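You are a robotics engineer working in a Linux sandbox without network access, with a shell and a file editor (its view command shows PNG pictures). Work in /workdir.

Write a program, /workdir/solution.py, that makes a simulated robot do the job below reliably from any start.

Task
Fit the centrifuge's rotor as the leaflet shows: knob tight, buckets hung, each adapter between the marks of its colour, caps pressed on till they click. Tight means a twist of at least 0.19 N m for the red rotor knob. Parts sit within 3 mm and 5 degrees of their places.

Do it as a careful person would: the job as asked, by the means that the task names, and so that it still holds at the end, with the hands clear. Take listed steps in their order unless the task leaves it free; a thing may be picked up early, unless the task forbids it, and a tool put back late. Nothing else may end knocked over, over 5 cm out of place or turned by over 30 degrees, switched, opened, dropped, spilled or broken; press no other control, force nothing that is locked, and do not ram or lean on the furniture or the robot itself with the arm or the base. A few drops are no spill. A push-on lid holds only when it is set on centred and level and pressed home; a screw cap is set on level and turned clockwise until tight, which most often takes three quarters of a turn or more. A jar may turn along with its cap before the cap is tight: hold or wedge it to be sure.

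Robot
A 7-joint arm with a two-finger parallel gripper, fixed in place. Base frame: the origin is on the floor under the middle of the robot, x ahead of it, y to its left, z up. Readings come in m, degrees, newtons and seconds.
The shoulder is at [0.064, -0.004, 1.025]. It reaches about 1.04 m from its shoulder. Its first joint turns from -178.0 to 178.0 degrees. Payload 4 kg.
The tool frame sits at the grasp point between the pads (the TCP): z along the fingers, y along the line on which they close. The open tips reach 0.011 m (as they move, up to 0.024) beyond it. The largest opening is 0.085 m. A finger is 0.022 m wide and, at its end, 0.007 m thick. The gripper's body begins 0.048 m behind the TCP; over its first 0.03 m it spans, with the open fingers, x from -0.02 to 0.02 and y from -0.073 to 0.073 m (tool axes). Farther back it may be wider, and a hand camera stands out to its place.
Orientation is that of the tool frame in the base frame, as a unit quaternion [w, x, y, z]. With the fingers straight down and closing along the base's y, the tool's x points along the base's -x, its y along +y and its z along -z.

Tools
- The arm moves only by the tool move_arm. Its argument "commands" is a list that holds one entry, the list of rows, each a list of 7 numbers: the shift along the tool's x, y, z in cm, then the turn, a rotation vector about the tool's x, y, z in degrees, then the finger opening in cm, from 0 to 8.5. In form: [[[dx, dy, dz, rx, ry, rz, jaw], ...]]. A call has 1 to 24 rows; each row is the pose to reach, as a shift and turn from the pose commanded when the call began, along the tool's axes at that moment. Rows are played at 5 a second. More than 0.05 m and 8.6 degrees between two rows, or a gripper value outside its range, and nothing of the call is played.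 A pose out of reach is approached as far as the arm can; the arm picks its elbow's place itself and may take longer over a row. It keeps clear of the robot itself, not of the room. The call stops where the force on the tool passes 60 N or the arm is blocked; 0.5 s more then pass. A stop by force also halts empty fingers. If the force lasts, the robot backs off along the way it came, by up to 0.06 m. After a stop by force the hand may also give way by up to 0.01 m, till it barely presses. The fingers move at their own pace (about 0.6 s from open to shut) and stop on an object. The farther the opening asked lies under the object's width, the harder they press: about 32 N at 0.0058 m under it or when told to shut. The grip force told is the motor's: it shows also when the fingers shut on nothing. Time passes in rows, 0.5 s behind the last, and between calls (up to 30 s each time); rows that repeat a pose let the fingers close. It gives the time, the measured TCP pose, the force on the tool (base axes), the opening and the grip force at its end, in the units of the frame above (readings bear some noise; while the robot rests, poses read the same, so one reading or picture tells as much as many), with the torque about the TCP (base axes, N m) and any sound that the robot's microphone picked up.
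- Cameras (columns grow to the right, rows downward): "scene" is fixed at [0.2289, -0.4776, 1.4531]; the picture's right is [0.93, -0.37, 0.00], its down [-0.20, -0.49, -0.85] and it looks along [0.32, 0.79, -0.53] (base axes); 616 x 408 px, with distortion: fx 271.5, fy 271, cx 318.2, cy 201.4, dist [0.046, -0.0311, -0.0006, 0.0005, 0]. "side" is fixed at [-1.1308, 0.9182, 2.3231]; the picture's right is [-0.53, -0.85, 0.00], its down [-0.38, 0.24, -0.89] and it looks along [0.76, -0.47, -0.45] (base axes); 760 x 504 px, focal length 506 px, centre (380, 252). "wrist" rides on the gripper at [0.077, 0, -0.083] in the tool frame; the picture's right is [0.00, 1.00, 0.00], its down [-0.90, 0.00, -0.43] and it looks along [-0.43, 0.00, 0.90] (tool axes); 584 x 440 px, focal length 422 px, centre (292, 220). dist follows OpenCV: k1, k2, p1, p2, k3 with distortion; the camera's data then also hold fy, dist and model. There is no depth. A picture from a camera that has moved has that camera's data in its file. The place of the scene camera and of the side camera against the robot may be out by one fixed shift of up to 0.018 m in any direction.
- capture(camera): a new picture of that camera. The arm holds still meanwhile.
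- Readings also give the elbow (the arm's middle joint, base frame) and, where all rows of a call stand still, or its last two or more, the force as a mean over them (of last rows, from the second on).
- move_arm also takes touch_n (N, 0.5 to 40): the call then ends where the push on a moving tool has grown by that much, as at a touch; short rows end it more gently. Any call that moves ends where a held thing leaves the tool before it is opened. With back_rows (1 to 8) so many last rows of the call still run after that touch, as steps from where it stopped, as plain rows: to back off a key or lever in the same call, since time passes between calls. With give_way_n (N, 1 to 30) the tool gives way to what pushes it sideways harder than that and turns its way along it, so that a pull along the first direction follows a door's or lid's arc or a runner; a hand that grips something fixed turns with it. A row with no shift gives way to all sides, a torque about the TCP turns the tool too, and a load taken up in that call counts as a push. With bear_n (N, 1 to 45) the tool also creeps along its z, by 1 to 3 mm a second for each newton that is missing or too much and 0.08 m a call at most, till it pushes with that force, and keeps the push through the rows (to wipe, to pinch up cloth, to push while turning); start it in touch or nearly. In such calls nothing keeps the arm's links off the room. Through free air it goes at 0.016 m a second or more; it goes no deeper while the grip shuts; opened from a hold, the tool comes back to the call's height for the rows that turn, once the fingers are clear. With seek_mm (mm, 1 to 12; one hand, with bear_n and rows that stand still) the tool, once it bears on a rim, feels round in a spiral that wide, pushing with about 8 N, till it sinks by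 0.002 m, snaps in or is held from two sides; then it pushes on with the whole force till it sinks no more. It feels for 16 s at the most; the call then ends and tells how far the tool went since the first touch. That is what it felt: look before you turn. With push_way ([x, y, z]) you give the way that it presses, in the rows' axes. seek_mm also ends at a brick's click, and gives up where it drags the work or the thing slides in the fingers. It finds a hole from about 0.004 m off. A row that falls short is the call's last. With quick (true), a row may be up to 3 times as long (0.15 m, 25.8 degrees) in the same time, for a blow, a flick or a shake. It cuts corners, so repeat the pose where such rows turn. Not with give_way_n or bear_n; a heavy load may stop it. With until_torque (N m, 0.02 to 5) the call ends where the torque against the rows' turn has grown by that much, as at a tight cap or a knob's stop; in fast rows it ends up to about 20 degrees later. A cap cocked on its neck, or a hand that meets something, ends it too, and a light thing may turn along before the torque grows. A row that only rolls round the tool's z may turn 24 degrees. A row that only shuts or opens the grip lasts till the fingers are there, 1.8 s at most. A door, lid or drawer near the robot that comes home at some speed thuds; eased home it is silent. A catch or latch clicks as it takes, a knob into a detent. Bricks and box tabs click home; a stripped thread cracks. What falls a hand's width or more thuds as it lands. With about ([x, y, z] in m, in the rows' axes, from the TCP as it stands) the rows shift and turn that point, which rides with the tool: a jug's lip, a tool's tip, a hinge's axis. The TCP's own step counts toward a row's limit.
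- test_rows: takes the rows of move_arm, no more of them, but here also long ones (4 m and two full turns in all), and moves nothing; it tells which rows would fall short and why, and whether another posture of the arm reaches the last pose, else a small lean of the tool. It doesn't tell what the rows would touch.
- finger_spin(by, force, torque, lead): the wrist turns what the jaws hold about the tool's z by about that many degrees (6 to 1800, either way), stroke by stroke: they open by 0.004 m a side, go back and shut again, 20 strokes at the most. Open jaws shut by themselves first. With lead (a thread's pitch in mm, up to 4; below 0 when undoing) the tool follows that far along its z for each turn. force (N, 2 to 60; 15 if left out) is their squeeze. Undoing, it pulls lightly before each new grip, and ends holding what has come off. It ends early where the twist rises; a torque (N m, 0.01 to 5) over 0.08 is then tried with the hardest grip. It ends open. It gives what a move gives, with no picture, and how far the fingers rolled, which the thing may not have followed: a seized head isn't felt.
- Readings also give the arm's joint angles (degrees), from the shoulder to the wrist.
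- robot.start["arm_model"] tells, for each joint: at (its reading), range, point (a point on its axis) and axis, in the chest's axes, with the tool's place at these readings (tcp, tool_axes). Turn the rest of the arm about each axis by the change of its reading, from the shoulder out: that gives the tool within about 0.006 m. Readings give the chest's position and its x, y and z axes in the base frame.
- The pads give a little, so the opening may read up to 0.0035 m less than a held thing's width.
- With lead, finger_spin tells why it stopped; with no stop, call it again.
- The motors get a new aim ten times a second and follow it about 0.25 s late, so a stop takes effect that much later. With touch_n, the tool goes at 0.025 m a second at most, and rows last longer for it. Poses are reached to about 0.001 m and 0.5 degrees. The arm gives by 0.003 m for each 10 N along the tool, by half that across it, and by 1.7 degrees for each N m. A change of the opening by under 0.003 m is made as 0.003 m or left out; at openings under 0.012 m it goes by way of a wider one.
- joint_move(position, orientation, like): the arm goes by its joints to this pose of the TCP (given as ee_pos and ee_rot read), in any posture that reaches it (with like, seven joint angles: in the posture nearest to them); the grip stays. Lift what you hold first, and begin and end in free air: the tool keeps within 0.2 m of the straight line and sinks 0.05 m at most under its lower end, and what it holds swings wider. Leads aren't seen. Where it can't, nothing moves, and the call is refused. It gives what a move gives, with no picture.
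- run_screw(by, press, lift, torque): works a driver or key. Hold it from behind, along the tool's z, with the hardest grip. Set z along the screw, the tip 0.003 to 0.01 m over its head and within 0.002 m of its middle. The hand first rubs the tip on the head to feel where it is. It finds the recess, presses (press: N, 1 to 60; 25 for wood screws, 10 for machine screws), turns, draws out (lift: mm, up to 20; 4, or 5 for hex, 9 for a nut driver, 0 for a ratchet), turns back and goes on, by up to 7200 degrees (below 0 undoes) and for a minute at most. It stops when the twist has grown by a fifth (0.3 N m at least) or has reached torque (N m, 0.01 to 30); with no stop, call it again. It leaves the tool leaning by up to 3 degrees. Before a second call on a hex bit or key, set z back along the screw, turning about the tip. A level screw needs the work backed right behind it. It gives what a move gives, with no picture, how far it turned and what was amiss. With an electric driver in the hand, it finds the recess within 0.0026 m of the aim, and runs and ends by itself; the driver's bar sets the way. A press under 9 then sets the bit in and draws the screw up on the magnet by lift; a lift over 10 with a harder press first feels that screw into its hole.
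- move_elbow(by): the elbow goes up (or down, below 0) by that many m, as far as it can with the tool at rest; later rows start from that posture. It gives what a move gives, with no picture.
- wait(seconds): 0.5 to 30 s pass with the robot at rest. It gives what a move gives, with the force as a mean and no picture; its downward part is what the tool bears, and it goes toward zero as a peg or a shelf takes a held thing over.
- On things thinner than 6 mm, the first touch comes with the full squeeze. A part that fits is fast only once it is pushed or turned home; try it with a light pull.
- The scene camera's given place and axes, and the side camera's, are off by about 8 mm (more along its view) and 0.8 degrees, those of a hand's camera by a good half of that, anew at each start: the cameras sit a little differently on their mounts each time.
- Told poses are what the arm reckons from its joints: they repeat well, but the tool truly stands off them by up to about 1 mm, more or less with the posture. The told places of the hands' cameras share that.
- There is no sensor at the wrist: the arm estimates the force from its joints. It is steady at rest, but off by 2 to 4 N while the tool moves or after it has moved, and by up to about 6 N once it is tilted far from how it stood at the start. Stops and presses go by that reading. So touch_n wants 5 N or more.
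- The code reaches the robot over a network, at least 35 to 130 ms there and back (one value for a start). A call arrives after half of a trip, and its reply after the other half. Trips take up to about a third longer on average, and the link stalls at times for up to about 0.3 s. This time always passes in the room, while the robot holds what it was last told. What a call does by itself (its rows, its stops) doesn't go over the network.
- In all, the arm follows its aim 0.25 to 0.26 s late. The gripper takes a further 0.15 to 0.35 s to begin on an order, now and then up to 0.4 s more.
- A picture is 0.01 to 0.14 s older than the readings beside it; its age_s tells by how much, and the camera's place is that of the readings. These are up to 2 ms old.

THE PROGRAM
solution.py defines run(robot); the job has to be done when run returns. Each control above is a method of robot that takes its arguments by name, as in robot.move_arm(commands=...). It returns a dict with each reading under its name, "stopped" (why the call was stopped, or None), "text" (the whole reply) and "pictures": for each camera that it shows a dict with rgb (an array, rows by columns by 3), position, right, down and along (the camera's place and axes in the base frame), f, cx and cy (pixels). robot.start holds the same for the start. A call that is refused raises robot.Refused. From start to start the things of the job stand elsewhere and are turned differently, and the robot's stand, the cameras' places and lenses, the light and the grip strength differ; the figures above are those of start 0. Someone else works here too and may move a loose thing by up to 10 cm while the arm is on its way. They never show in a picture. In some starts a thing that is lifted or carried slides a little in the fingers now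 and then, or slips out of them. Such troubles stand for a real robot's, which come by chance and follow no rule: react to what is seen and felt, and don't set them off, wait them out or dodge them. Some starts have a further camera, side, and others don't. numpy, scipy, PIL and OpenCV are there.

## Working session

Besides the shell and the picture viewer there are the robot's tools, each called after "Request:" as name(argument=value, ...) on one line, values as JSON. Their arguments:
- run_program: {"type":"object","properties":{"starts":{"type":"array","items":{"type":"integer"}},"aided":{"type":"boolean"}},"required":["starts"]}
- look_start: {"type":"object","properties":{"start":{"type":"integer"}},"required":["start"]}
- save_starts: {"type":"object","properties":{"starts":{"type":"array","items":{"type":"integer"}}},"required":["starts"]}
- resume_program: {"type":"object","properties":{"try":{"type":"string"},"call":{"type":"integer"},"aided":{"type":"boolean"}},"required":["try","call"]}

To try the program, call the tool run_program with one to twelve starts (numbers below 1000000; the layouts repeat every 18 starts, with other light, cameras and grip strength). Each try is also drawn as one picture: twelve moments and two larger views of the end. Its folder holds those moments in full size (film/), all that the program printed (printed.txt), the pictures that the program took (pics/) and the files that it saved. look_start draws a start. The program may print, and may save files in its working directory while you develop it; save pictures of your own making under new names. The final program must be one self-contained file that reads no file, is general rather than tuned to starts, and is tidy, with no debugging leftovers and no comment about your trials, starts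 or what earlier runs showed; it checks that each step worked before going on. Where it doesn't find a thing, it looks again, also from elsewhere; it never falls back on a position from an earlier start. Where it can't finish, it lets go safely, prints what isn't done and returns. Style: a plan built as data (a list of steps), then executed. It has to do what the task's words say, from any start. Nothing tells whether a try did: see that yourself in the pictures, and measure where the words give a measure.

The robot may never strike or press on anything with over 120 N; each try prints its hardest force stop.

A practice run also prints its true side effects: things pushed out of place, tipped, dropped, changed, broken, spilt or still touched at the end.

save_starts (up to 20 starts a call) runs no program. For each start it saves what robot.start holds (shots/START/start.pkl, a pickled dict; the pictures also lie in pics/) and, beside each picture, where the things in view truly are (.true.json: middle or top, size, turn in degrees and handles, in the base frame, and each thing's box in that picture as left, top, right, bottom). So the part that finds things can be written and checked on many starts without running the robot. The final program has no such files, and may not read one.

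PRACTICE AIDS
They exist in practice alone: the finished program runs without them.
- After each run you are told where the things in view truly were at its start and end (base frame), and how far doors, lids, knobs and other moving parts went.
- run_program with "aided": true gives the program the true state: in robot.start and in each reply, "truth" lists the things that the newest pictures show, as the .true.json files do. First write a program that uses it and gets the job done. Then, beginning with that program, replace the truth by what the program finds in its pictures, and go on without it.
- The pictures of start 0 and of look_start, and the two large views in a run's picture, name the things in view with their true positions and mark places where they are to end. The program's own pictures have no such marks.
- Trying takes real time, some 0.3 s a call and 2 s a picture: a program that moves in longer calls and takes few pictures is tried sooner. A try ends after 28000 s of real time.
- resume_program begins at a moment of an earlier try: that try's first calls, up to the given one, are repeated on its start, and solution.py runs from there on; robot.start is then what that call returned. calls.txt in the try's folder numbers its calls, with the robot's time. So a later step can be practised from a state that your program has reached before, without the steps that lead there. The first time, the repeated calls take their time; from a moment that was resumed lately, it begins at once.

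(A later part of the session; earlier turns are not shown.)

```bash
    left = list(PLAN)
    while left and carry_out(job, left[0]):
        left.pop(0)
    job.in_doubt = False
    with suppress(Setback, robot.Refused):
        job.regroup()
    print("Not done: " + "; ".join(step.title for step in left) if left else "The rotor is fitted.")
E
cat > /tmp/e.py <<'E'
import sys; sys.path.insert(0,'/workdir/dev')
from ed import *
rep('def best_goal(self, kind, in_hand, goals, ignore=None):','def best_goal(self, kind, in_hand, goals, ignore=None, least=TIGHT):')
rep('''(rooms[index] > TIGHT and self.reaches(way[0]) and self.reaches(way[-1])
                    and self.room(way, hand, ignore).min() > TIGHT):''','''(rooms[index] > least and self.reaches(way[0]) and self.reaches(way[-1])
                    and self.room(way, hand, ignore).min() > least):''')
E
python /tmp/e.py
sed -i "s/^SRC=''.join/SRC='def LOG(*a): pass\\\\ndef vec(a): pass\\\\n'+''.join/" dev/lib.py
sed -i "s/{st.kind:st.count for st in PLAN if st.action is Job.fit}/[st.arguments[0] for st in PLAN if st.action is Job.fit]/" dev/lay.py
cat > dev/dry.py <<'E'
"""dry planning of whole job on true layouts"""
import sys; sys.path.insert(0,'/workdir/dev')
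from lay import *
import time
def mk(s):
    K,sc,lf=layout(s); sc.leaflet=lf
    j=Job.__new__(Job); j.scene=sc; j.kinematics=K; j.planner=Planner(K,sc)
    pl=[p.pose[:3,3] for p in sc.loose]; sc.clear_spots=[(a+b)/2 for a,b in combinations_with_replacement(pl,2)]
    return j
def dry(j,kinds=None):
    sc,P=j.scene,j.planner; out=[]
    for kind in kinds or [st.arguments[0] for st in PLAN if st.action is Job.fit]:
        for att in range(6):
            goals=j.places_for(kind); parts=[p for p in sc.loose if p.kind==kind]
            gs=[g for g in [P.transfer(p,goals) for p in parts if tilt(p.pose)<20] if g]
            if gs:
                g=max(gs,key=lambda g:g.merit+40*min(0,within(sc.centrifuge,g.part.middle)[0])); c=P.inward(g); sc.loose.remove(g.part)
                goal=P.best_goal(kind,inv(g.tool)@g.part.pose,goals); sc.fitted[kind,goal.seat]=Part(kind,goal.pose)
                x=within(sc.centrifuge,g.part.middle)[0]; x2=x+(c[-2]-c[0])[:3,3]@sc.centrifuge[:3,0]
                out.append('%s%.0f/%.0f'%(kind[:2],g.merit,180-tilt(g.tool))+('[%.0f>%.0f]'%(x*100,x2*100) if x<-.06 else '')); break
            state={}
            def take(g): state['g']=g; sc.loose.remove(g.part)
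            def aside():
                g=state['g']
                for st in('upright','lying','inverted'):
                    goal=P.best_goal(g.part.kind,inv(g.tool)@g.part.pose,P.bench_places(g.part,st))
                    if goal: break
                sc.loose.append(Part(g.part.kind,goal.pose)); out.append('REGRIP(%s %.0f/%.0f %s)'%(g.part.kind[:2],g.merit,180-tilt(g.tool),st)); sc.lid=LID_OPEN
            def drag(t,pull): t.part.pose=shift(*pull)@t.part.pose; out.append('DRAG(%.0f/%.0f %s)'%(t.merit,180-tilt(t.tool),(pull@sc.centrifuge[:3,:2]*100).round()))
            def lid(a): sc.lid=a; out.append('LID')
            j.take,j.put_aside,j.drag,j.swing_lid=take,aside,drag,lid
            try: j.free_up(parts)
            except Setback: out.append('FAIL '+kind); return out
        else: out.append('LOOP '+kind); return out
    return out
if __name__=='__main__':
  for s in map(int,sys.argv[1:]):
    t=time.time(); j=mk(s)
    lk=[j.planner.reaches(j.above(0.2, 0.35, span, 0, slant)) for span in (0.58, 0.52) for slant in (-20, -28, -36)]
    print(s,''.join('x' if a else '.' for a in lk),' '.join(dry(j)),round(time.time()-t),flush=True)
E
export OMP_NUM_THREADS=1; (python dev/dry.py 0 1 2 3 4 5 6 7 8 > /tmp/a.txt 2>&1 &  python dev/dry.py 9 10 11 12 13 14 15 16 17 > /tmp/b.txt 2>&1; wait); cat /tmp/a.txt /tmp/b.txt
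```

```text
0 xxxxxx ro12/0[-8>0] kn12/0[-10>0] bu12/0 bu10/10 bu12/0[-11>0] bu12/0[-13>0] bl12/0 bl11/10 ye12/0 ye12/0 ca12/0 ca12/0 ca11/10 ca12/0[-12>-3] 32
1 xxxxxx ro12/0[-7>-0] kn12/0[-11>-3] bu12/0 bu12/0 bu12/0[-11>-0] bu12/0[-11>0] bl12/0 bl12/0 ye11/10 ye11/10 ca12/0 ca11/10 ca12/0[-8>-0] ca-1/30 37
2 xxxxxx ro12/0[-6>-6] kn12/0[-16>-3] bu11/0 bu12/0 bu12/0[-12>-0] bu12/0[-14>-1] bl11/10 bl11/10 ye12/0 ye11/10 ca11/10 ca11/10 ca8/20 ca12/0[-13>-1] 36
3 xxxxxx ro12/0[-6>-6] kn12/0[-16>-5] bu12/0 bu12/0 bu12/0[-10>-0] bu12/0[-12>0] bl12/0 bl12/0 ye12/0 ye11/10 ca12/0 ca11/10 ca11/10 ca12/0[-15>-1] 33
4 xxxxxx ro12/0 kn12/0[-10>-2] bu12/0 bu12/0 bu12/0[-10>0] bu11/0[-11>-0] bl12/0 bl12/0 ye12/0 ye12/0 ca12/0 ca12/0 ca12/0 ca12/0[-15>-1] 32
5 xxxxxx ro12/0[-8>0] kn12/0[-12>-3] bu12/0 bu12/0 bu12/0[-15>-1] bu12/0[-15>-1] bl12/0 bl11/10 ye11/10 FAIL yellow adapter 38
6 xxxxxx ro12/0[-6>-6] kn12/0[-13>-3] bu12/0 bu10/10 bu12/0[-14>0] bu12/0[-14>0] bl12/0 bl12/0 ye11/0 ye11/10 ca11/10 ca11/10 ca12/0[-10>-2] ca5/20 36
7 xxxxxx ro12/0[-6>0] kn12/0[-14>-3] bu12/0 bu12/0 bu12/0[-12>-0] bu12/0[-14>-0] bl12/0 bl12/0 ye12/0 ye11/10 ca12/0 ca12/0[-11>-0] ca4/10 DRAG(5/48 [-4. -3.]) ca10/10 44
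8 xxxxxx ro12/0 kn12/0[-16>-5] bu12/0 bu11/0 bu12/0[-10>0] bu11/0[-11>-0] bl12/0 bl9/20 ye12/0 ye10/20 ca12/0 ca11/10 ca9/20 ca12/0[-12>0] 35
9 xxxxxx ro12/0[-8>0] kn12/0[-9>-1] bu12/0 bu11/0 bu12/0[-12>0] bu11/0[-13>0] bl12/0 bl12/0 ye12/0 ye11/10 ca12/0 ca12/0 ca12/0[-13>0] ca4/20 34
10 xxxxxx ro12/0[-9>-9] kn12/0[-10>-2] bu12/0 bu11/0 bu12/0[-10>-0] bu12/0[-12>0] bl12/0 bl12/0 ye12/0 ye11/10 ca11/10 ca11/10 ca12/0[-8>-0] ca-1/30 48
11 xxxxxx ro12/0[-9>-9] kn12/0[-14>-1] bu12/0 bu12/0[-11>0] bu9/20 bu10/10[-14>-1] bl12/0 bl12/0 ye11/10 FAIL yellow adapter 38
12 xxxxxx ro12/0[-8>-3] kn12/0[-13>-1] bu11/0 bu11/10 bu12/0[-12>-3] bu12/0[-15>-1] bl12/0 bl12/0 ye11/10 ye11/10 ca11/10 ca9/10 ca12/0[-15>-4] FAIL cap 76
13 xxxxxx ro12/0 kn12/0[-16>-6] bu12/0 bu10/10 bu12/0[-15>-1] bu11/0[-13>-0] bl12/0 bl12/0[-6>-0] ye12/0 ye11/10 ca11/10 ca11/10 ca10/20 ca12/0[-14>-0] 34
14 xxxxxx ro12/0[-10>-5] kn12/0 bu12/0 bu12/0 bu12/0[-12>-0] bu12/0[-14>-0] bl12/0 bl12/0 ye12/0 ye10/10 ca11/10 ca11/10 ca12/0[-12>-3] FAIL cap 67
15 xxxxxx ro12/0 kn12/0[-12>-3] bu12/0 bu12/0 bu12/0[-10>0] bu12/0[-15>-1] bl12/0 bl12/0 ye11/0 ye11/10 ca12/0 ca12/0 ca12/0[-11>0] ca8/20 31
16 xxxxxx ro12/0[-8>-0] kn12/0[-9>-1] bu11/10 bu12/0[-6>-0] bu12/0[-11>-1] bu12/0[-15>-1] bl11/10 bl12/0 ye12/0 ye11/10 ca9/20 ca8/30 ca12/0[-12>-3] ca-0/20 40
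17 xxxxxx ro12/0[-9>-3] kn12/0[-12>-1] bu12/0 bu12/0 bu12/0[-11>-0] bu12/0[-12>-0] bl12/0 bl12/0 ye12/0 ye11/0 ca11/10 ca11/10 ca11/10[-11>-1] FAIL cap 60
```

```bash
cd /workdir && wc -l src/*.py dev/*.py && cat src/00_head.py src/10_geometry.py src/20_hand.py src/25_arm.py
```

```text
    15 src/00_head.py
   102 src/10_geometry.py
    37 src/20_hand.py
   150 src/25_arm.py
   222 src/30_vision.py
   110 src/40_centrifuge.py
   246 src/50_parts.py
    60 src/60_scene.py
   211 src/70_planner.py
   454 src/80_job.py
    48 src/90_plan.py
    23 dev/ba.py
    54 dev/ba2.py
   104 dev/base.py
    40 dev/dry.py
    19 dev/e1.py
    25 dev/e2.py
    18 dev/e3.py
    26 dev/e4.py
    53 dev/e5.py
    47 dev/e6.py
     9 dev/ed.py
     9 dev/lay.py
    28 dev/lib.py
    24 dev/meas.py
    16 dev/meas2.py
    33 dev/meas3.py
     9 dev/meas4.py
     7 dev/show.py
    26 dev/state.py
    53 dev/trace.py
    15 dev/util.py
  2293 total
"""Fit a swing-out rotor into a centrifuge: rotor, knob, buckets, adapters, caps."""

from collections import Counter
from contextlib import suppress
from copy import copy
from dataclasses import dataclass, replace
from functools import lru_cache
from itertools import combinations_with_replacement, islice, product

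import cv2
import numpy as np
from numpy.linalg import inv, norm
from scipy.spatial.transform import Rotation


# ---------------------------------------------------------------- geometry
# A pose is a 4 x 4 matrix. Lengths are in metres, angles in degrees.

UP = np.array([0.0, 0.0, 1.0])


def pose_of(position=(0, 0, 0), axes=np.eye(3)):
    pose = np.eye(4)
    pose[:3, :3], pose[:3, 3] = axes, position
    return pose


def shift(x=0.0, y=0.0, z=0.0):
    return pose_of((x, y, z))


def turn(axis, degrees):
    return pose_of(axes=Rotation.from_euler(axis, degrees, degrees=True).as_matrix())


def raised(pose, height):
    return shift(z=height) @ pose


def carry(pose, points):
    """Points given in the frame `pose`, expressed in its parent frame."""
    return np.asarray(points) @ pose[:3, :3].T + pose[:3, 3]


def within(pose, points):
    """Points given in the parent frame, expressed in the frame `pose`."""
    return (np.asarray(points) - pose[:3, 3]) @ pose[:3, :3]


def nudged(pose, step):
    """The pose after a shift and a turn (radians) along its own axes."""
    return pose @ pose_of(step[:3], Rotation.from_rotvec(step[3:]).as_matrix())


def between(a, b, share):
    spin = Rotation.from_matrix(a[:3, :3].T @ b[:3, :3]).as_rotvec()
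    return nudged(a, share * np.r_[within(a, b[:3, 3]), spin])


def distance(a, b):
    return norm(a[:3, 3] - b[:3, 3])


def angle(a, b):
    return np.degrees(Rotation.from_matrix(a[:3, :3].T @ b[:3, :3]).magnitude())


def heading(vector):
    return np.degrees(np.arctan2(vector[1], vector[0]))


def tilt(pose):
    return np.degrees(np.arccos(np.clip(pose[2, 2], -1, 1)))


def wrapped(degrees, period=360):
    return (degrees + period / 2) % period - period / 2


def circle(radius, height, count=48):
    """Points of a level circle and its anticlockwise direction at each."""
    a = np.arange(count) * 2 * np.pi / count
    outward = np.c_[np.cos(a), np.sin(a), np.zeros(count)]
    return outward * radius + UP * height, np.cross(UP, outward)


def rectangle(middle, half_x, half_y, count=6, share=0.7):
    """Points on the sides of a level rectangle and its anticlockwise direction at each."""
    outward = np.repeat(circle(1, 0, 4)[0], count, axis=0)
    along = np.cross(UP, outward)
    spread = np.tile(np.linspace(-share, share, count), 4)[:, None]
    return middle + (outward + spread * along) * [half_x, half_y, 0], along


def box_gap(points, low, high):
    """Signed distance of points from a box."""
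    d = np.maximum(np.subtract(low, points), points - np.asarray(high))
    return norm(np.maximum(d, 0), axis=-1) + np.minimum(d.max(axis=-1), 0)


def cylinder_gap(points, radius, low, high):
    """Signed distance of points from a cylinder about the z axis."""
    flat = np.stack([np.hypot(points[..., 0], points[..., 1]), points[..., 2]], axis=-1)
    return box_gap(flat, (-radius, low), (radius, high))


def box_corners(low, high):
    return np.array(list(product(*zip(low, high))))


def box_skin(low, high, spacing):
    """Points spread over the faces of a box."""
    ticks = [np.linspace(a, b, int(np.ceil((b - a) / spacing)) + 1) for a, b in zip(low, high)]
    grid = np.stack(np.meshgrid(*ticks), axis=-1).reshape(-1, 3)
    return grid[box_gap(grid, low, high) > -1e-6]


# ---------------------------------------------------------------- the hand

FULL_OPENING = 0.085
CAMERA_ON_TOOL = shift(0.0769, 0.0002, -0.0826) @ turn("y", -25.5) @ turn("z", 90)


def tip_reach(opening):
    """How far the finger tips stand beyond the TCP at this opening."""
    link = 0.05715
    return 0.024 - link + np.sqrt(link ** 2 - (opening / 2 - 0.0055) ** 2)


def finger_boxes(opening):
    """Pads, finger backs and knuckles as boxes in the tool frame."""
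    tip, half = tip_reach(opening), opening / 2
    boxes = []
    for width, inner, outer, back, front in ((0.011, 0.0, 0.007, 0.0375, 0.0),
                                             (0.010, 0.007, 0.0135, 0.040, 0.006),
                                             (0.020, 0.0, 0.030, 0.075, 0.040)):
        for side in (1, -1):
            near, far = sorted((side * (half + inner), side * (half + outer)))
            boxes.append(((-width, near, tip - back), (width, far, tip - front)))
    return boxes


@lru_cache
def hand_skin(opening):
    """Points spread over the fingers, the gripper's body and the cameras on it, in the tool frame."""
    body = (((-0.020, -0.068, -0.103), (0.020, 0.068, -0.050)),
            ((-0.056, -0.017, -0.120), (-0.033, 0.017, -0.084)),
            ((0.035, -0.021, -0.115), (0.100, 0.021, -0.078)),
            ((0.000, -0.045, -0.170), (0.082, 0.045, -0.135)))
    return np.vstack([box_skin(*box, 0.008) for box in finger_boxes(opening)[:4]]
                     + [box_skin(*box, 0.015) for box in (*finger_boxes(opening)[4:], *body)]
                     + [circle(0.040, z, 20)[0] for z in np.arange(-0.145, -0.1, 0.014)])


# ---------------------------------------------------------------- the arm

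class Setback(Exception):
    """A step went wrong in a way that a fresh look and another attempt may mend."""


class NoWay(Setback):
    """The arm cannot get to a pose."""


class Kinematics:
    """The arm's geometry, from the model that the robot gives."""

    def __init__(self, start):
        model = start["arm_model"]
        chest = pose_of(start["chest position"], np.transpose(start["chest axes"]))
        self.zero, self.limits = np.array(model["at"]), np.array(model["range"])
        self.points, self.axes = carry(chest, model["point"]), np.array(model["axis"]) @ chest[:3, :3].T
        self.tool = chest @ pose_of(model["tcp"], np.transpose(model["tool_axes"]))
        self.shoulder = self.points[0] * [1, 1, 0]

    def forward(self, joints):
        """The tool's pose, and a point and the direction of each joint's axis."""
        motion, points, axes = np.eye(4), [], []
        spins = Rotation.from_rotvec(self.axes * np.radians(joints - self.zero)[:, None]).as_matrix()
        for point, axis, spin in zip(self.points, self.axes, spins):
            points.append(carry(motion, point))
            axes.append(motion[:3, :3] @ axis)
            motion = motion @ pose_of(point - spin @ point, spin)
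        return motion @ self.tool, np.array(points), np.array(axes)

    def posture(self, tool):
        """Elbow-up joint angles that reach this pose with room to spare, or None."""
        bearing = heading(carry(tool, -0.31 * UP) - self.shoulder)
        joints = np.array([bearing, 35, 0, 80, 0, 65, heading(tool[:3, 1]) - bearing + 90])
        used = [0, 1, 3, 4, 5, 6]
        for _ in range(25):
            now, points, axes = self.forward(joints)
            error = np.r_[tool[:3, 3] - now[:3, 3], 0.3 * Rotation.from_matrix(tool[:3, :3] @ now[:3, :3].T).as_rotvec()]
            if norm(error) < 2e-4:
                joints = wrapped(joints)
                inside = np.all((joints > self.limits[:, 0] + 5) & (joints < self.limits[:, 1] - 5))
                return joints if inside and joints[3] > 22 and joints[5] > 12 else None
            jacobian = np.r_[np.cross(axes, now[:3, 3] - points).T, 0.3 * axes.T][:, used]
            step = np.linalg.solve(jacobian.T @ jacobian + 1e-5 * np.eye(6), jacobian.T @ error)
            joints[used] += np.degrees(step) * min(1, 0.4 / abs(step).max())
        return None

    def links(self, joints):
        """Points along the middle of the forearm and the wrist."""
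        tool, points, _ = self.forward(joints)
        return np.vstack([np.linspace(points[3], points[5], 12), np.linspace(points[5], carry(tool, -0.17 * UP), 8)])


class Arm:
    """Moves the tool to poses in the base frame and keeps the latest readings."""

    def __init__(self, robot):
        self.robot, self.reading = robot, robot.start
        self.aim, self.jaw, self.holding = self.pose, min(self.opening, FULL_OPENING), False
        self.heard = ""

    @property
    def pose(self):
        return pose_of(self.reading["ee_pos"], Rotation.from_quat(np.roll(self.reading["ee_rot"], -1)).as_matrix())

    @property
    def opening(self):
        return self.reading["grip_width"]

    @property
    def joints(self):
        return np.array(self.reading["joint angles"])

    @property
    def force(self):
        return np.array(self.reading["force"])

    @property
    def twist(self):
        return self.reading["moment"][2]

    def note(self, reading, aim):
        """Take in a reply; true if the call ran to its end and the tool is on its aim."""
        self.reading = reading
        self.heard += str(reading.get("heard") or "")
        give = 0.004 + 0.001 * norm(self.force)
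        arrived = not reading["stopped"] and distance(self.pose, aim) < give and angle(self.pose, aim) < 500 * give
        self.aim = aim if arrived else self.pose
        if self.holding and (self.opening < 0.01 or "left the tool" in str(reading["stopped"])):
            self.holding = False
            raise Setback("the part slipped out of the fingers")
        return arrived

    def follow(self, poses, **options):
        """Play the poses as rows; false if the arm stopped short."""
        for first in range(0, len(poses), 24):
            batch = poses[first:first + 24]
            steps = [inv(self.aim) @ pose for pose in batch]
            rows = [np.r_[100 * step[:3, 3], Rotation.from_matrix(step[:3, :3]).as_rotvec(degrees=True),
                          100 * self.jaw].tolist() for step in steps]
            if not self.note(self.robot.move_arm(commands=[rows], **options), batch[-1]):
                return False
        return True

    def line(self, goal, speed=0.12, **options):
        """Go straight to a pose; false if the arm stopped short."""
        rows = int(max(distance(self.aim, goal) * 5 / speed, angle(self.aim, goal) / 6)) + 1
        return self.follow([between(self.aim, goal, (row + 1) / rows) for row in range(rows)], **options)

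    def feel(self, goal, slack=0.002, force=7):
        """Go gently towards a pose; false if something stops the tool more than `slack` short of it."""
        for _ in range(3):
            start = self.aim
            if self.line(goal, 0.025, touch_n=force) or distance(self.aim, goal) < slack:
                return True
            if distance(self.aim, start) < 0.002:
                break
        return False

    def swing(self, goal, joints):
        """Go by the joints to a pose, in the given posture; false if the robot refuses."""
        orientation = np.roll(Rotation.from_matrix(goal[:3, :3]).as_quat(), 1)
        try:
            reading = self.robot.joint_move(position=goal[:3, 3].tolist(), orientation=orientation.tolist(),
                                            like=joints.tolist())
        except self.robot.Refused:
            return False
        if not self.note(reading, goal):
            raise Setback("the arm was stopped on its way")
        return True

    def spin(self, degrees, torque, pitch):
        """Screw down what stands between the fingers; true once it resists with this torque."""
        self.reading = self.robot.finger_spin(by=degrees, force=20, torque=torque, lead=pitch)
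        self.aim, self.jaw = self.pose, self.opening
        return "torque" in str(self.reading["stopped"])

    def open(self, width):
        if abs(width - self.jaw) > 0.001:
            self.holding, self.jaw = False, min(width, FULL_OPENING)
            self.follow([self.aim])

    def shut(self):
        self.open(0.0)

    def wait(self, seconds):
        self.note(self.robot.wait(seconds=seconds), self.aim)
```

```bash
cd /workdir && cat src/30_vision.py src/40_centrifuge.py
```

```text
# ---------------------------------------------------------------- pictures and edge fitting

# colour: (weights of red, green and blue that bring it out, hue in degrees, hue tolerance, least saturation)
COLOURS = {
    "red": ((1.0, -0.7, -0.3), 352, 16, 0.45),
    "yellow": ((0.5, 0.5, -1.0), 53, 18, 0.42),
    "green": ((-0.8, 1.0, -0.2), 146, 20, 0.38),
    "blue": ((-1.0, 0.0, 1.0), 217, 16, 0.62),
}
FAINTEST_EDGE = 2.5


@dataclass
class Edge:
    """Points of an edge and its direction at each; `shade` is stronger on the left of it."""
    points: np.ndarray
    along: np.ndarray
    shade: str


class View:
    """One picture of the wrist camera, with the camera's pose corrected by `mount`."""

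    def __init__(self, picture, opening, mount):
        self.rgb = cv2.GaussianBlur(np.asarray(picture["rgb"], np.float32), (0, 0), 0.7)
        axes = np.c_[picture["right"], picture["down"], picture["along"]]
        self.told = pose_of(picture["position"], Rotation.from_matrix(axes).as_matrix())
        self.camera = self.told @ mount
        self.tool = self.told @ inv(CAMERA_ON_TOOL)
        self.focal = picture["f"]
        self.centre = np.array([picture["cx"], picture["cy"]]) - 0.5
        light = self.rgb.mean(axis=2)
        self.shades = {"light": light, "dark": -light, "either": light}
        for colour, (weights, *_) in COLOURS.items():
            self.shades[colour] = self.rgb @ np.float32(weights)
        self.free, self.gap = np.zeros(self.rgb.shape[:2], np.uint8), None
        self.free[4:-4, 4:-4] = 1
        for box in finger_boxes(opening):
            self.cover(carry(self.tool, box_corners(*box)))

    def among(self, gap):
        """A copy that knows what hides what; `gap` gives the distance of points from the things around."""
        other = copy(self)
        other.free, other.gap = self.free.copy(), gap
        return other

    @property
    def eye(self):
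        return self.camera[:3, 3]

    def project(self, points):
        local = within(self.camera, points)
        return local[..., :2] / np.maximum(local[..., 2:], 0.01) * self.focal + self.centre

    def on_level(self, pixels, height):
        """Where the rays through these pixels meet a level plane."""
        flat = (np.asarray(pixels) - self.centre) / self.focal
        rays = np.concatenate([flat, np.ones_like(flat[..., :1])], axis=-1) @ self.camera[:3, :3].T
        return self.eye + rays * (height - self.eye[2]) / np.minimum(rays[..., 2:], -0.05)

    def cover(self, points, margin=2):
        """Leave out the part of the picture that a convex body hides."""
        hull = cv2.convexHull(np.round(self.project(points)).astype(np.int32))
        cv2.fillConvexPoly(self.free, hull, 0)
        cv2.polylines(self.free, [hull], True, 0, 2 * margin)

    def shows(self, points):
        shown = sample(self.free, self.project(points), cv2.INTER_NEAREST) > 0
        if self.gap and points.ndim == 2:
            shown &= in_sight(points, self.eye, self.gap)
        return shown

    def mask(self, colour):
        _, hue, tolerance, saturation = COLOURS[colour]
        h, s, v = cv2.split(cv2.cvtColor(self.rgb, cv2.COLOR_RGB2HSV))
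        return ((abs(wrapped(h - hue)) < tolerance) & (s > saturation) & (s * v > 12)).astype(np.uint8)


def in_sight(points, eye, gap):
    """Which points have nothing between them and the eye."""
    rays = (eye - points) / norm(eye - points, axis=1, keepdims=True)
    lengths = np.geomspace(0.032, norm(eye - points[0]) + 0.03, 48) - 0.03
    return gap(points + rays * lengths[:, None, None]).min(axis=0) > 0


def sample(image, pixels, method=cv2.INTER_LINEAR):
    grid = np.float32(pixels).reshape(-1, pixels.shape[-2], 2)
    return cv2.remap(image, grid, None, method).reshape(pixels.shape[:-1])


def match_edges(view, pose, edges, reach):
    """Seek the edges of a body at `pose` within `reach` pixels.

    For each edge point in view this gives the point, the pixels that it moves across its edge
    per metre along the base axes, and how far off the edge was seen (NaN if it was not).
    """
    steps = np.arange(-reach - 0.75, reach + 0.8, 0.25)
    rows = [np.zeros((0, 7))]
    for edge in edges:
        points = carry(pose, edge.points)
        shown = view.shows(points) if len(points) else []
        if not np.any(shown):
            continue
        points, along = points[shown], edge.along[shown] @ pose[:3, :3].T
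        pixels = view.project(points)
        motion = (view.project(points[:, None] + 1e-5 * np.eye(3)) - pixels[:, None]) / 1e-5
        across = np.einsum("ni,nij->nj", along, motion)[:, ::-1] * [-1, 1]
        across /= norm(across, axis=1, keepdims=True) + 1e-12
        profile = sample(view.shades[edge.shade], pixels[:, None] + across[:, None] * steps[:, None])
        drop = profile[:, :-4] - profile[:, 4:]
        if edge.shade == "either":
            drop = abs(drop)
        each, best = np.arange(len(points)), drop[:, 1:-1].argmax(axis=1) + 1
        before, peak, after = (drop[each, best + k] for k in (-1, 0, 1))
        offset = steps[best + 2] + 0.125 * (before - after) / np.minimum(before - 2 * peak + after, -1e-6)
        offset[(peak < FAINTEST_EDGE) | (peak < before) | (peak < after)] = np.nan
        rows.append(np.c_[points, np.einsum("nij,nj->ni", motion, across), offset])
    rows = np.vstack(rows)
    return rows[:, :3], rows[:, 3:6], rows[:, 6]


def sensitivity(pose, points, gain):
    """Pixels of edge motion for each of the six ways of nudging `pose`."""
    return np.c_[gain @ pose[:3, :3], np.cross(points - pose[:3, 3], gain) @ pose[:3, :3]]


def robust_step(jacobian, offsets, so_far, spread, scale):
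    """Least squares step that ignores stray edges and keeps the unknowns within about `spread`."""
    seen = np.isfinite(offsets)
    jacobian, offsets = jacobian[seen] * spread, offsets[seen]
    step, weights = np.zeros(len(spread)), np.ones(len(offsets))
    for _ in range(6):
        weighted = jacobian.T * weights
        step = np.linalg.solve(weighted @ jacobian + np.eye(len(spread)), weighted @ offsets - so_far / spread)
        weights = 1 / (1 + ((offsets - jacobian @ step) / scale) ** 2)
    return step * spread


def leeway(millimetres, degrees):
    """How far a pose may be off, along and about its own three axes."""
    return np.r_[np.broadcast_to(millimetres, 3) / 1000, np.radians(np.broadcast_to(degrees, 3))] + 1e-7


def agreement(views, outline, pose):
    """The share of a body's edges that the views show where `pose` puts them."""
    shares = []
    for view in views:
        edges = outline(view, pose)
        offsets = match_edges(view, pose, edges, 2)[2]
        shares.append((np.sum(abs(offsets) < 1), max(len(offsets), 0.45 * sum(len(e.points) for e in edges))))
    return np.divide(*np.sum(shares, axis=0))


def evidence(views, outline, pose):
    """By how many the edge points that speak for a pose outnumber those that speak against it."""
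    offsets = np.concatenate([match_edges(view, pose, outline(view, pose), 2)[2] for view in views])
    return np.sum(2 / (1 + np.nan_to_num(offsets, nan=3) ** 2) - 1)


def fit_pose(views, outline, guess, spread, pivot=None, reaches=(6, 4, 2, 1.5)):
    """Fit the edges given by `outline(view, pose)` to the views; gives the pose and its agreement.

    `spread` is the leeway along and about the axes of `pivot`, by default the body's own frame.
    """
    pivot = guess if pivot is None else pivot
    total, pose = np.zeros(6), guess
    for reach in reaches:
        matches = [match_edges(view, pose, outline(view, pose), reach) for view in views]
        points, gain, offsets = (np.concatenate(column) for column in zip(*matches))
        total += robust_step(sensitivity(nudged(pivot, total), points, gain), offsets, total, spread, reach / 4)
        pose = nudged(pivot, total) @ inv(pivot) @ guess
    return pose, agreement(views, outline, pose)


def fit_mount(views, outline, guess):
    """From views of one fixed body, find how the camera truly sits on the hand, and the body's pose."""
    spread = np.concatenate([leeway(5, 0.6), leeway(20, (0, 0, 5))] + [leeway(0.3, 0.04)] * len(views))
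    total = np.zeros(len(spread))
    for reach in (14, 10, 7, 4, 2.5, 1.5, 1.5):
        pose, blocks, offsets = nudged(guess, total[6:12]), [], []
        for index, view in enumerate(views):
            own = slice(12 + 6 * index, 18 + 6 * index)
            view.camera = nudged(view.told, total[:6] + total[own])
            points, gain, offset = match_edges(view, pose, outline(view, pose), reach)
            block = np.zeros((len(points), len(spread)))
            block[:, :6] = block[:, own] = -sensitivity(view.camera, points, gain)
            block[:, 6:12] = sensitivity(pose, points, gain)
            blocks.append(block)
            offsets.append(offset)
        total += robust_step(np.vstack(blocks), np.concatenate(offsets), total, spread, reach / 4)
    return nudged(np.eye(4), total[:6]), nudged(guess, total[6:12])


def plan_view(view, image, middle, half, cell):
    """The image redrawn from above on the level of `middle`; also where it is valid, and each cell's place."""
    ticks = np.arange(-half, half + cell / 2, cell)
    places = middle + np.stack([*np.meshgrid(ticks, ticks), np.zeros((len(ticks),) * 2)], axis=-1)
    pixels = view.project(places)
    return sample(image, pixels), np.float32(sample(view.free, pixels, cv2.INTER_NEAREST)), places


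def ring_mean(image, valid, inner, outer):
    """Mean of the image over a ring around each cell; NaN where most of the ring is out of view."""
    ticks = np.arange(-int(outer), int(outer) + 1)
    radius = np.hypot(*np.meshgrid(ticks, ticks))
    ring = np.float32((radius >= inner) & (radius <= outer))
    total, count = (cv2.filter2D(layer, -1, ring / ring.sum(), borderType=cv2.BORDER_CONSTANT)
                    for layer in (image * valid, valid))
    return np.where(count > 0.5, total / np.maximum(count, 0.5), np.nan)


def peaks(score, places, least, apart, most):
    """The places of the highest scores, no two of them nearer than `apart`."""
    score = np.nan_to_num(score, nan=-np.inf)
    for _ in range(most):
        best = np.unravel_index(score.argmax(), score.shape)
        if score[best] < least:
            return
        yield places[best]
        score[norm(places - places[best], axis=-1) < apart] = -np.inf


# ---------------------------------------------------------------- the centrifuge
# Its frame lies on the bench under the spindle, with x towards the lid's hinge.

HOUSING_HALF, HOUSING_TOP = 0.135, 0.150
BOWL_RADIUS, BOWL_FLOOR = 0.120, 0.035
CONE_RADIUS, SHOULDER, KEY_TOP, STUD_TOP = 0.032, 0.092, 0.1045, 0.134
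LID_OPEN, LID_LOW = 115, 15
LID_BOX = ((-0.020, -0.137, 0.0), (0.005, 0.137, 0.275))
HANDLE_BAR, HANDLE_HALVES = np.array([-0.010, 0.0, 0.300]), np.array([0.008, 0.05, 0.010])
LEAFLET_LENGTH, LEAFLET_HALF, LEAFLET_SLOPE, EASEL_DEPTH = 0.297, 0.21, 60, 0.195
BENCH_HEIGHTS = np.arange(0.62, 0.87, 0.02)


def lid_pose(degrees):
    """The frame of the lid when it is open this far, with z from the hinge to the handle."""
    return shift(0.137, 0, 0.169) @ turn("y", degrees - 90)


def centrifuge_gap(points, lid):
    """Distance of points, given in its frame, from the centrifuge, its two anchors and its lid."""
    mirrored = np.stack([points[..., 0], abs(points[..., 1]), points[..., 2]], axis=-1)
    block = box_gap(points, (-HOUSING_HALF, -HOUSING_HALF, -1), (HOUSING_HALF, HOUSING_HALF, HOUSING_TOP))
    on_lid = within(lid_pose(lid), points)
    return np.min([np.maximum(block, -cylinder_gap(points, BOWL_RADIUS, BOWL_FLOOR, 1)),
                   cylinder_gap(points, CONE_RADIUS, 0, 0.05), cylinder_gap(points, 0.02, 0, SHOULDER),
                   box_gap(mirrored, (0.084, 0, -1), (0.118, 0.167, 0.03)),
                   box_gap(on_lid, *LID_BOX), box_gap(on_lid - HANDLE_BAR, -HANDLE_HALVES, HANDLE_HALVES)], axis=0)


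def leaflet_gap(points):
    """Distance of points, given in its frame, from the leaflet on its easel."""
    return np.maximum(box_gap(points, (0, -LEAFLET_HALF, -1), (EASEL_DEPTH, LEAFLET_HALF, 0.9 * LEAFLET_LENGTH)),
                      within(turn("y", -LEAFLET_SLOPE), points)[..., 2]) - 0.003


def housing_outline(view, pose):
    """The foot of the cone and those top edges of the housing that stand against the bench."""
    points, along = rectangle(UP * (HOUSING_TOP - 0.0022), HOUSING_HALF, HOUSING_HALF, 16)
    outward = np.cross(along, UP)
    keep = (outward @ within(pose, view.eye) < HOUSING_HALF - 0.01) & (outward[:, 0] < 0.5)
    return [Edge(*circle(CONE_RADIUS, BOWL_FLOOR), "dark"), Edge(points[keep], along[keep], "light")]


def spindle_outline(view, pose):
    """The housing together with the spindle's key and the tip of its stud."""
    return housing_outline(view, pose) + [Edge(*rectangle(UP * KEY_TOP, 0.006, 0.009), "light"),
                                          Edge(*circle(0.003, STUD_TOP, 16), "light")]


def find_centrifuge(views):
    """Find the black cone in its bowl, the white square around it and the side with the blue lid."""
    rim = rectangle(UP * HOUSING_TOP, HOUSING_HALF - 0.008, HOUSING_HALF - 0.008, 12)[0]
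    around = rectangle(UP * HOUSING_TOP, HOUSING_HALF + 0.008, HOUSING_HALF + 0.008, 12)[0]
    best, best_share = None, 0.55
    for view in views:
        light, level = view.shades["light"], BENCH_HEIGHTS.mean() + BOWL_FLOOR
        flat, valid, places = plan_view(view, light, view.on_level(view.centre, level), 0.2, 0.004)
        darkness = 1 - ring_mean(flat, valid, 0, 8) / (ring_mean(flat, valid, 10, 16) + 1)

        def contrast(pose):
            inside, outside = (sample(light, view.project(carry(pose, ring))) for ring in (rim, around))
            return np.sum(np.minimum(inside - outside, 60) * view.shows(carry(pose, around)))

        for place in peaks(darkness, places, 0.35, 0.06, 3):
            guesses = [pose_of(view.on_level(view.project(place), bench + BOWL_FLOOR) - UP * BOWL_FLOOR)
                       @ turn("z", yaw) for bench in BENCH_HEIGHTS for yaw in range(0, 90, 3)]
            guess = max(guesses, key=contrast)
            guess = max((guess @ turn("z", yaw) for yaw in (0, 90, 180, 270)), key=lambda g: lid_blue(views, g))
            pose, share = fit_pose([view], housing_outline, guess, leeway(20, (0, 0, 5)), reaches=(10, 7, 4, 2))
            pose, share = fit_pose([view], housing_outline, pose, leeway(5, 1))
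            if share > best_share:
                best, best_share = pose_of(pose[:3, 3]) @ turn("z", heading(pose[:3, 0])), share
    return best


def lid_blue(views, pose):
    """How much of the place where the lid would stand looks blue."""
    points = carry(pose @ lid_pose(LID_OPEN), [(-0.02, y, z) for y in np.linspace(-0.1, 0.1, 9) for z in (0.02, 0.04, 0.06)])
    count = 0
    for view in views:
        blue, light = (sample(view.shades[shade], view.project(points)) for shade in ("blue", "light"))
        count += np.sum((blue > 0.4 * light) & view.shows(points))
    return count



def leaflet_border(margin):
    """Points round the leaflet and the way along them; its frame lies in the middle of its lower edge."""
    face = shift(z=0.003) @ turn("y", -LEAFLET_SLOPE) @ shift(LEAFLET_LENGTH / 2)
    points, along = rectangle(np.zeros(3), LEAFLET_LENGTH / 2 + margin, LEAFLET_HALF + margin, 14, 0.95)
    return carry(face, points), along @ face[:3, :3].T


def find_leaflet(view, centrifuge):
    """The pose of the white sheet that stands behind the parts, or None."""
    paper, rings = view.rgb.min(axis=2), np.array([leaflet_border(margin)[0] for margin in (-0.008, 0.006)])
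    places = carry(centrifuge, list(product(np.arange(0.1, 0.45, 0.006), np.arange(0.15, 0.6, 0.008), [0])))
    best, best_score = None, 2.5
    for yaw in range(-40, 41, 2):
        axes = (centrifuge @ turn("z", yaw))[:3, :3]
        points = (rings @ axes.T)[:, None] + places[:, None]
        inside, outside = sample(paper, view.project(points))
        scores = np.sum(np.clip(inside / (outside + 5) - 1, -0.3, 0.3) * view.shows(points).all(axis=0), axis=1)
        if scores.max() > best_score:
            best, best_score = pose_of(places[scores.argmax()], axes), scores.max()
    LOG("   leaflet", best_score)
    if best is None:
        return None
    return fit_pose([view], lambda *_: [Edge(*leaflet_border(0), "light")], best, leeway((8, 8, 0), (0, 0, 2)))[0]
```

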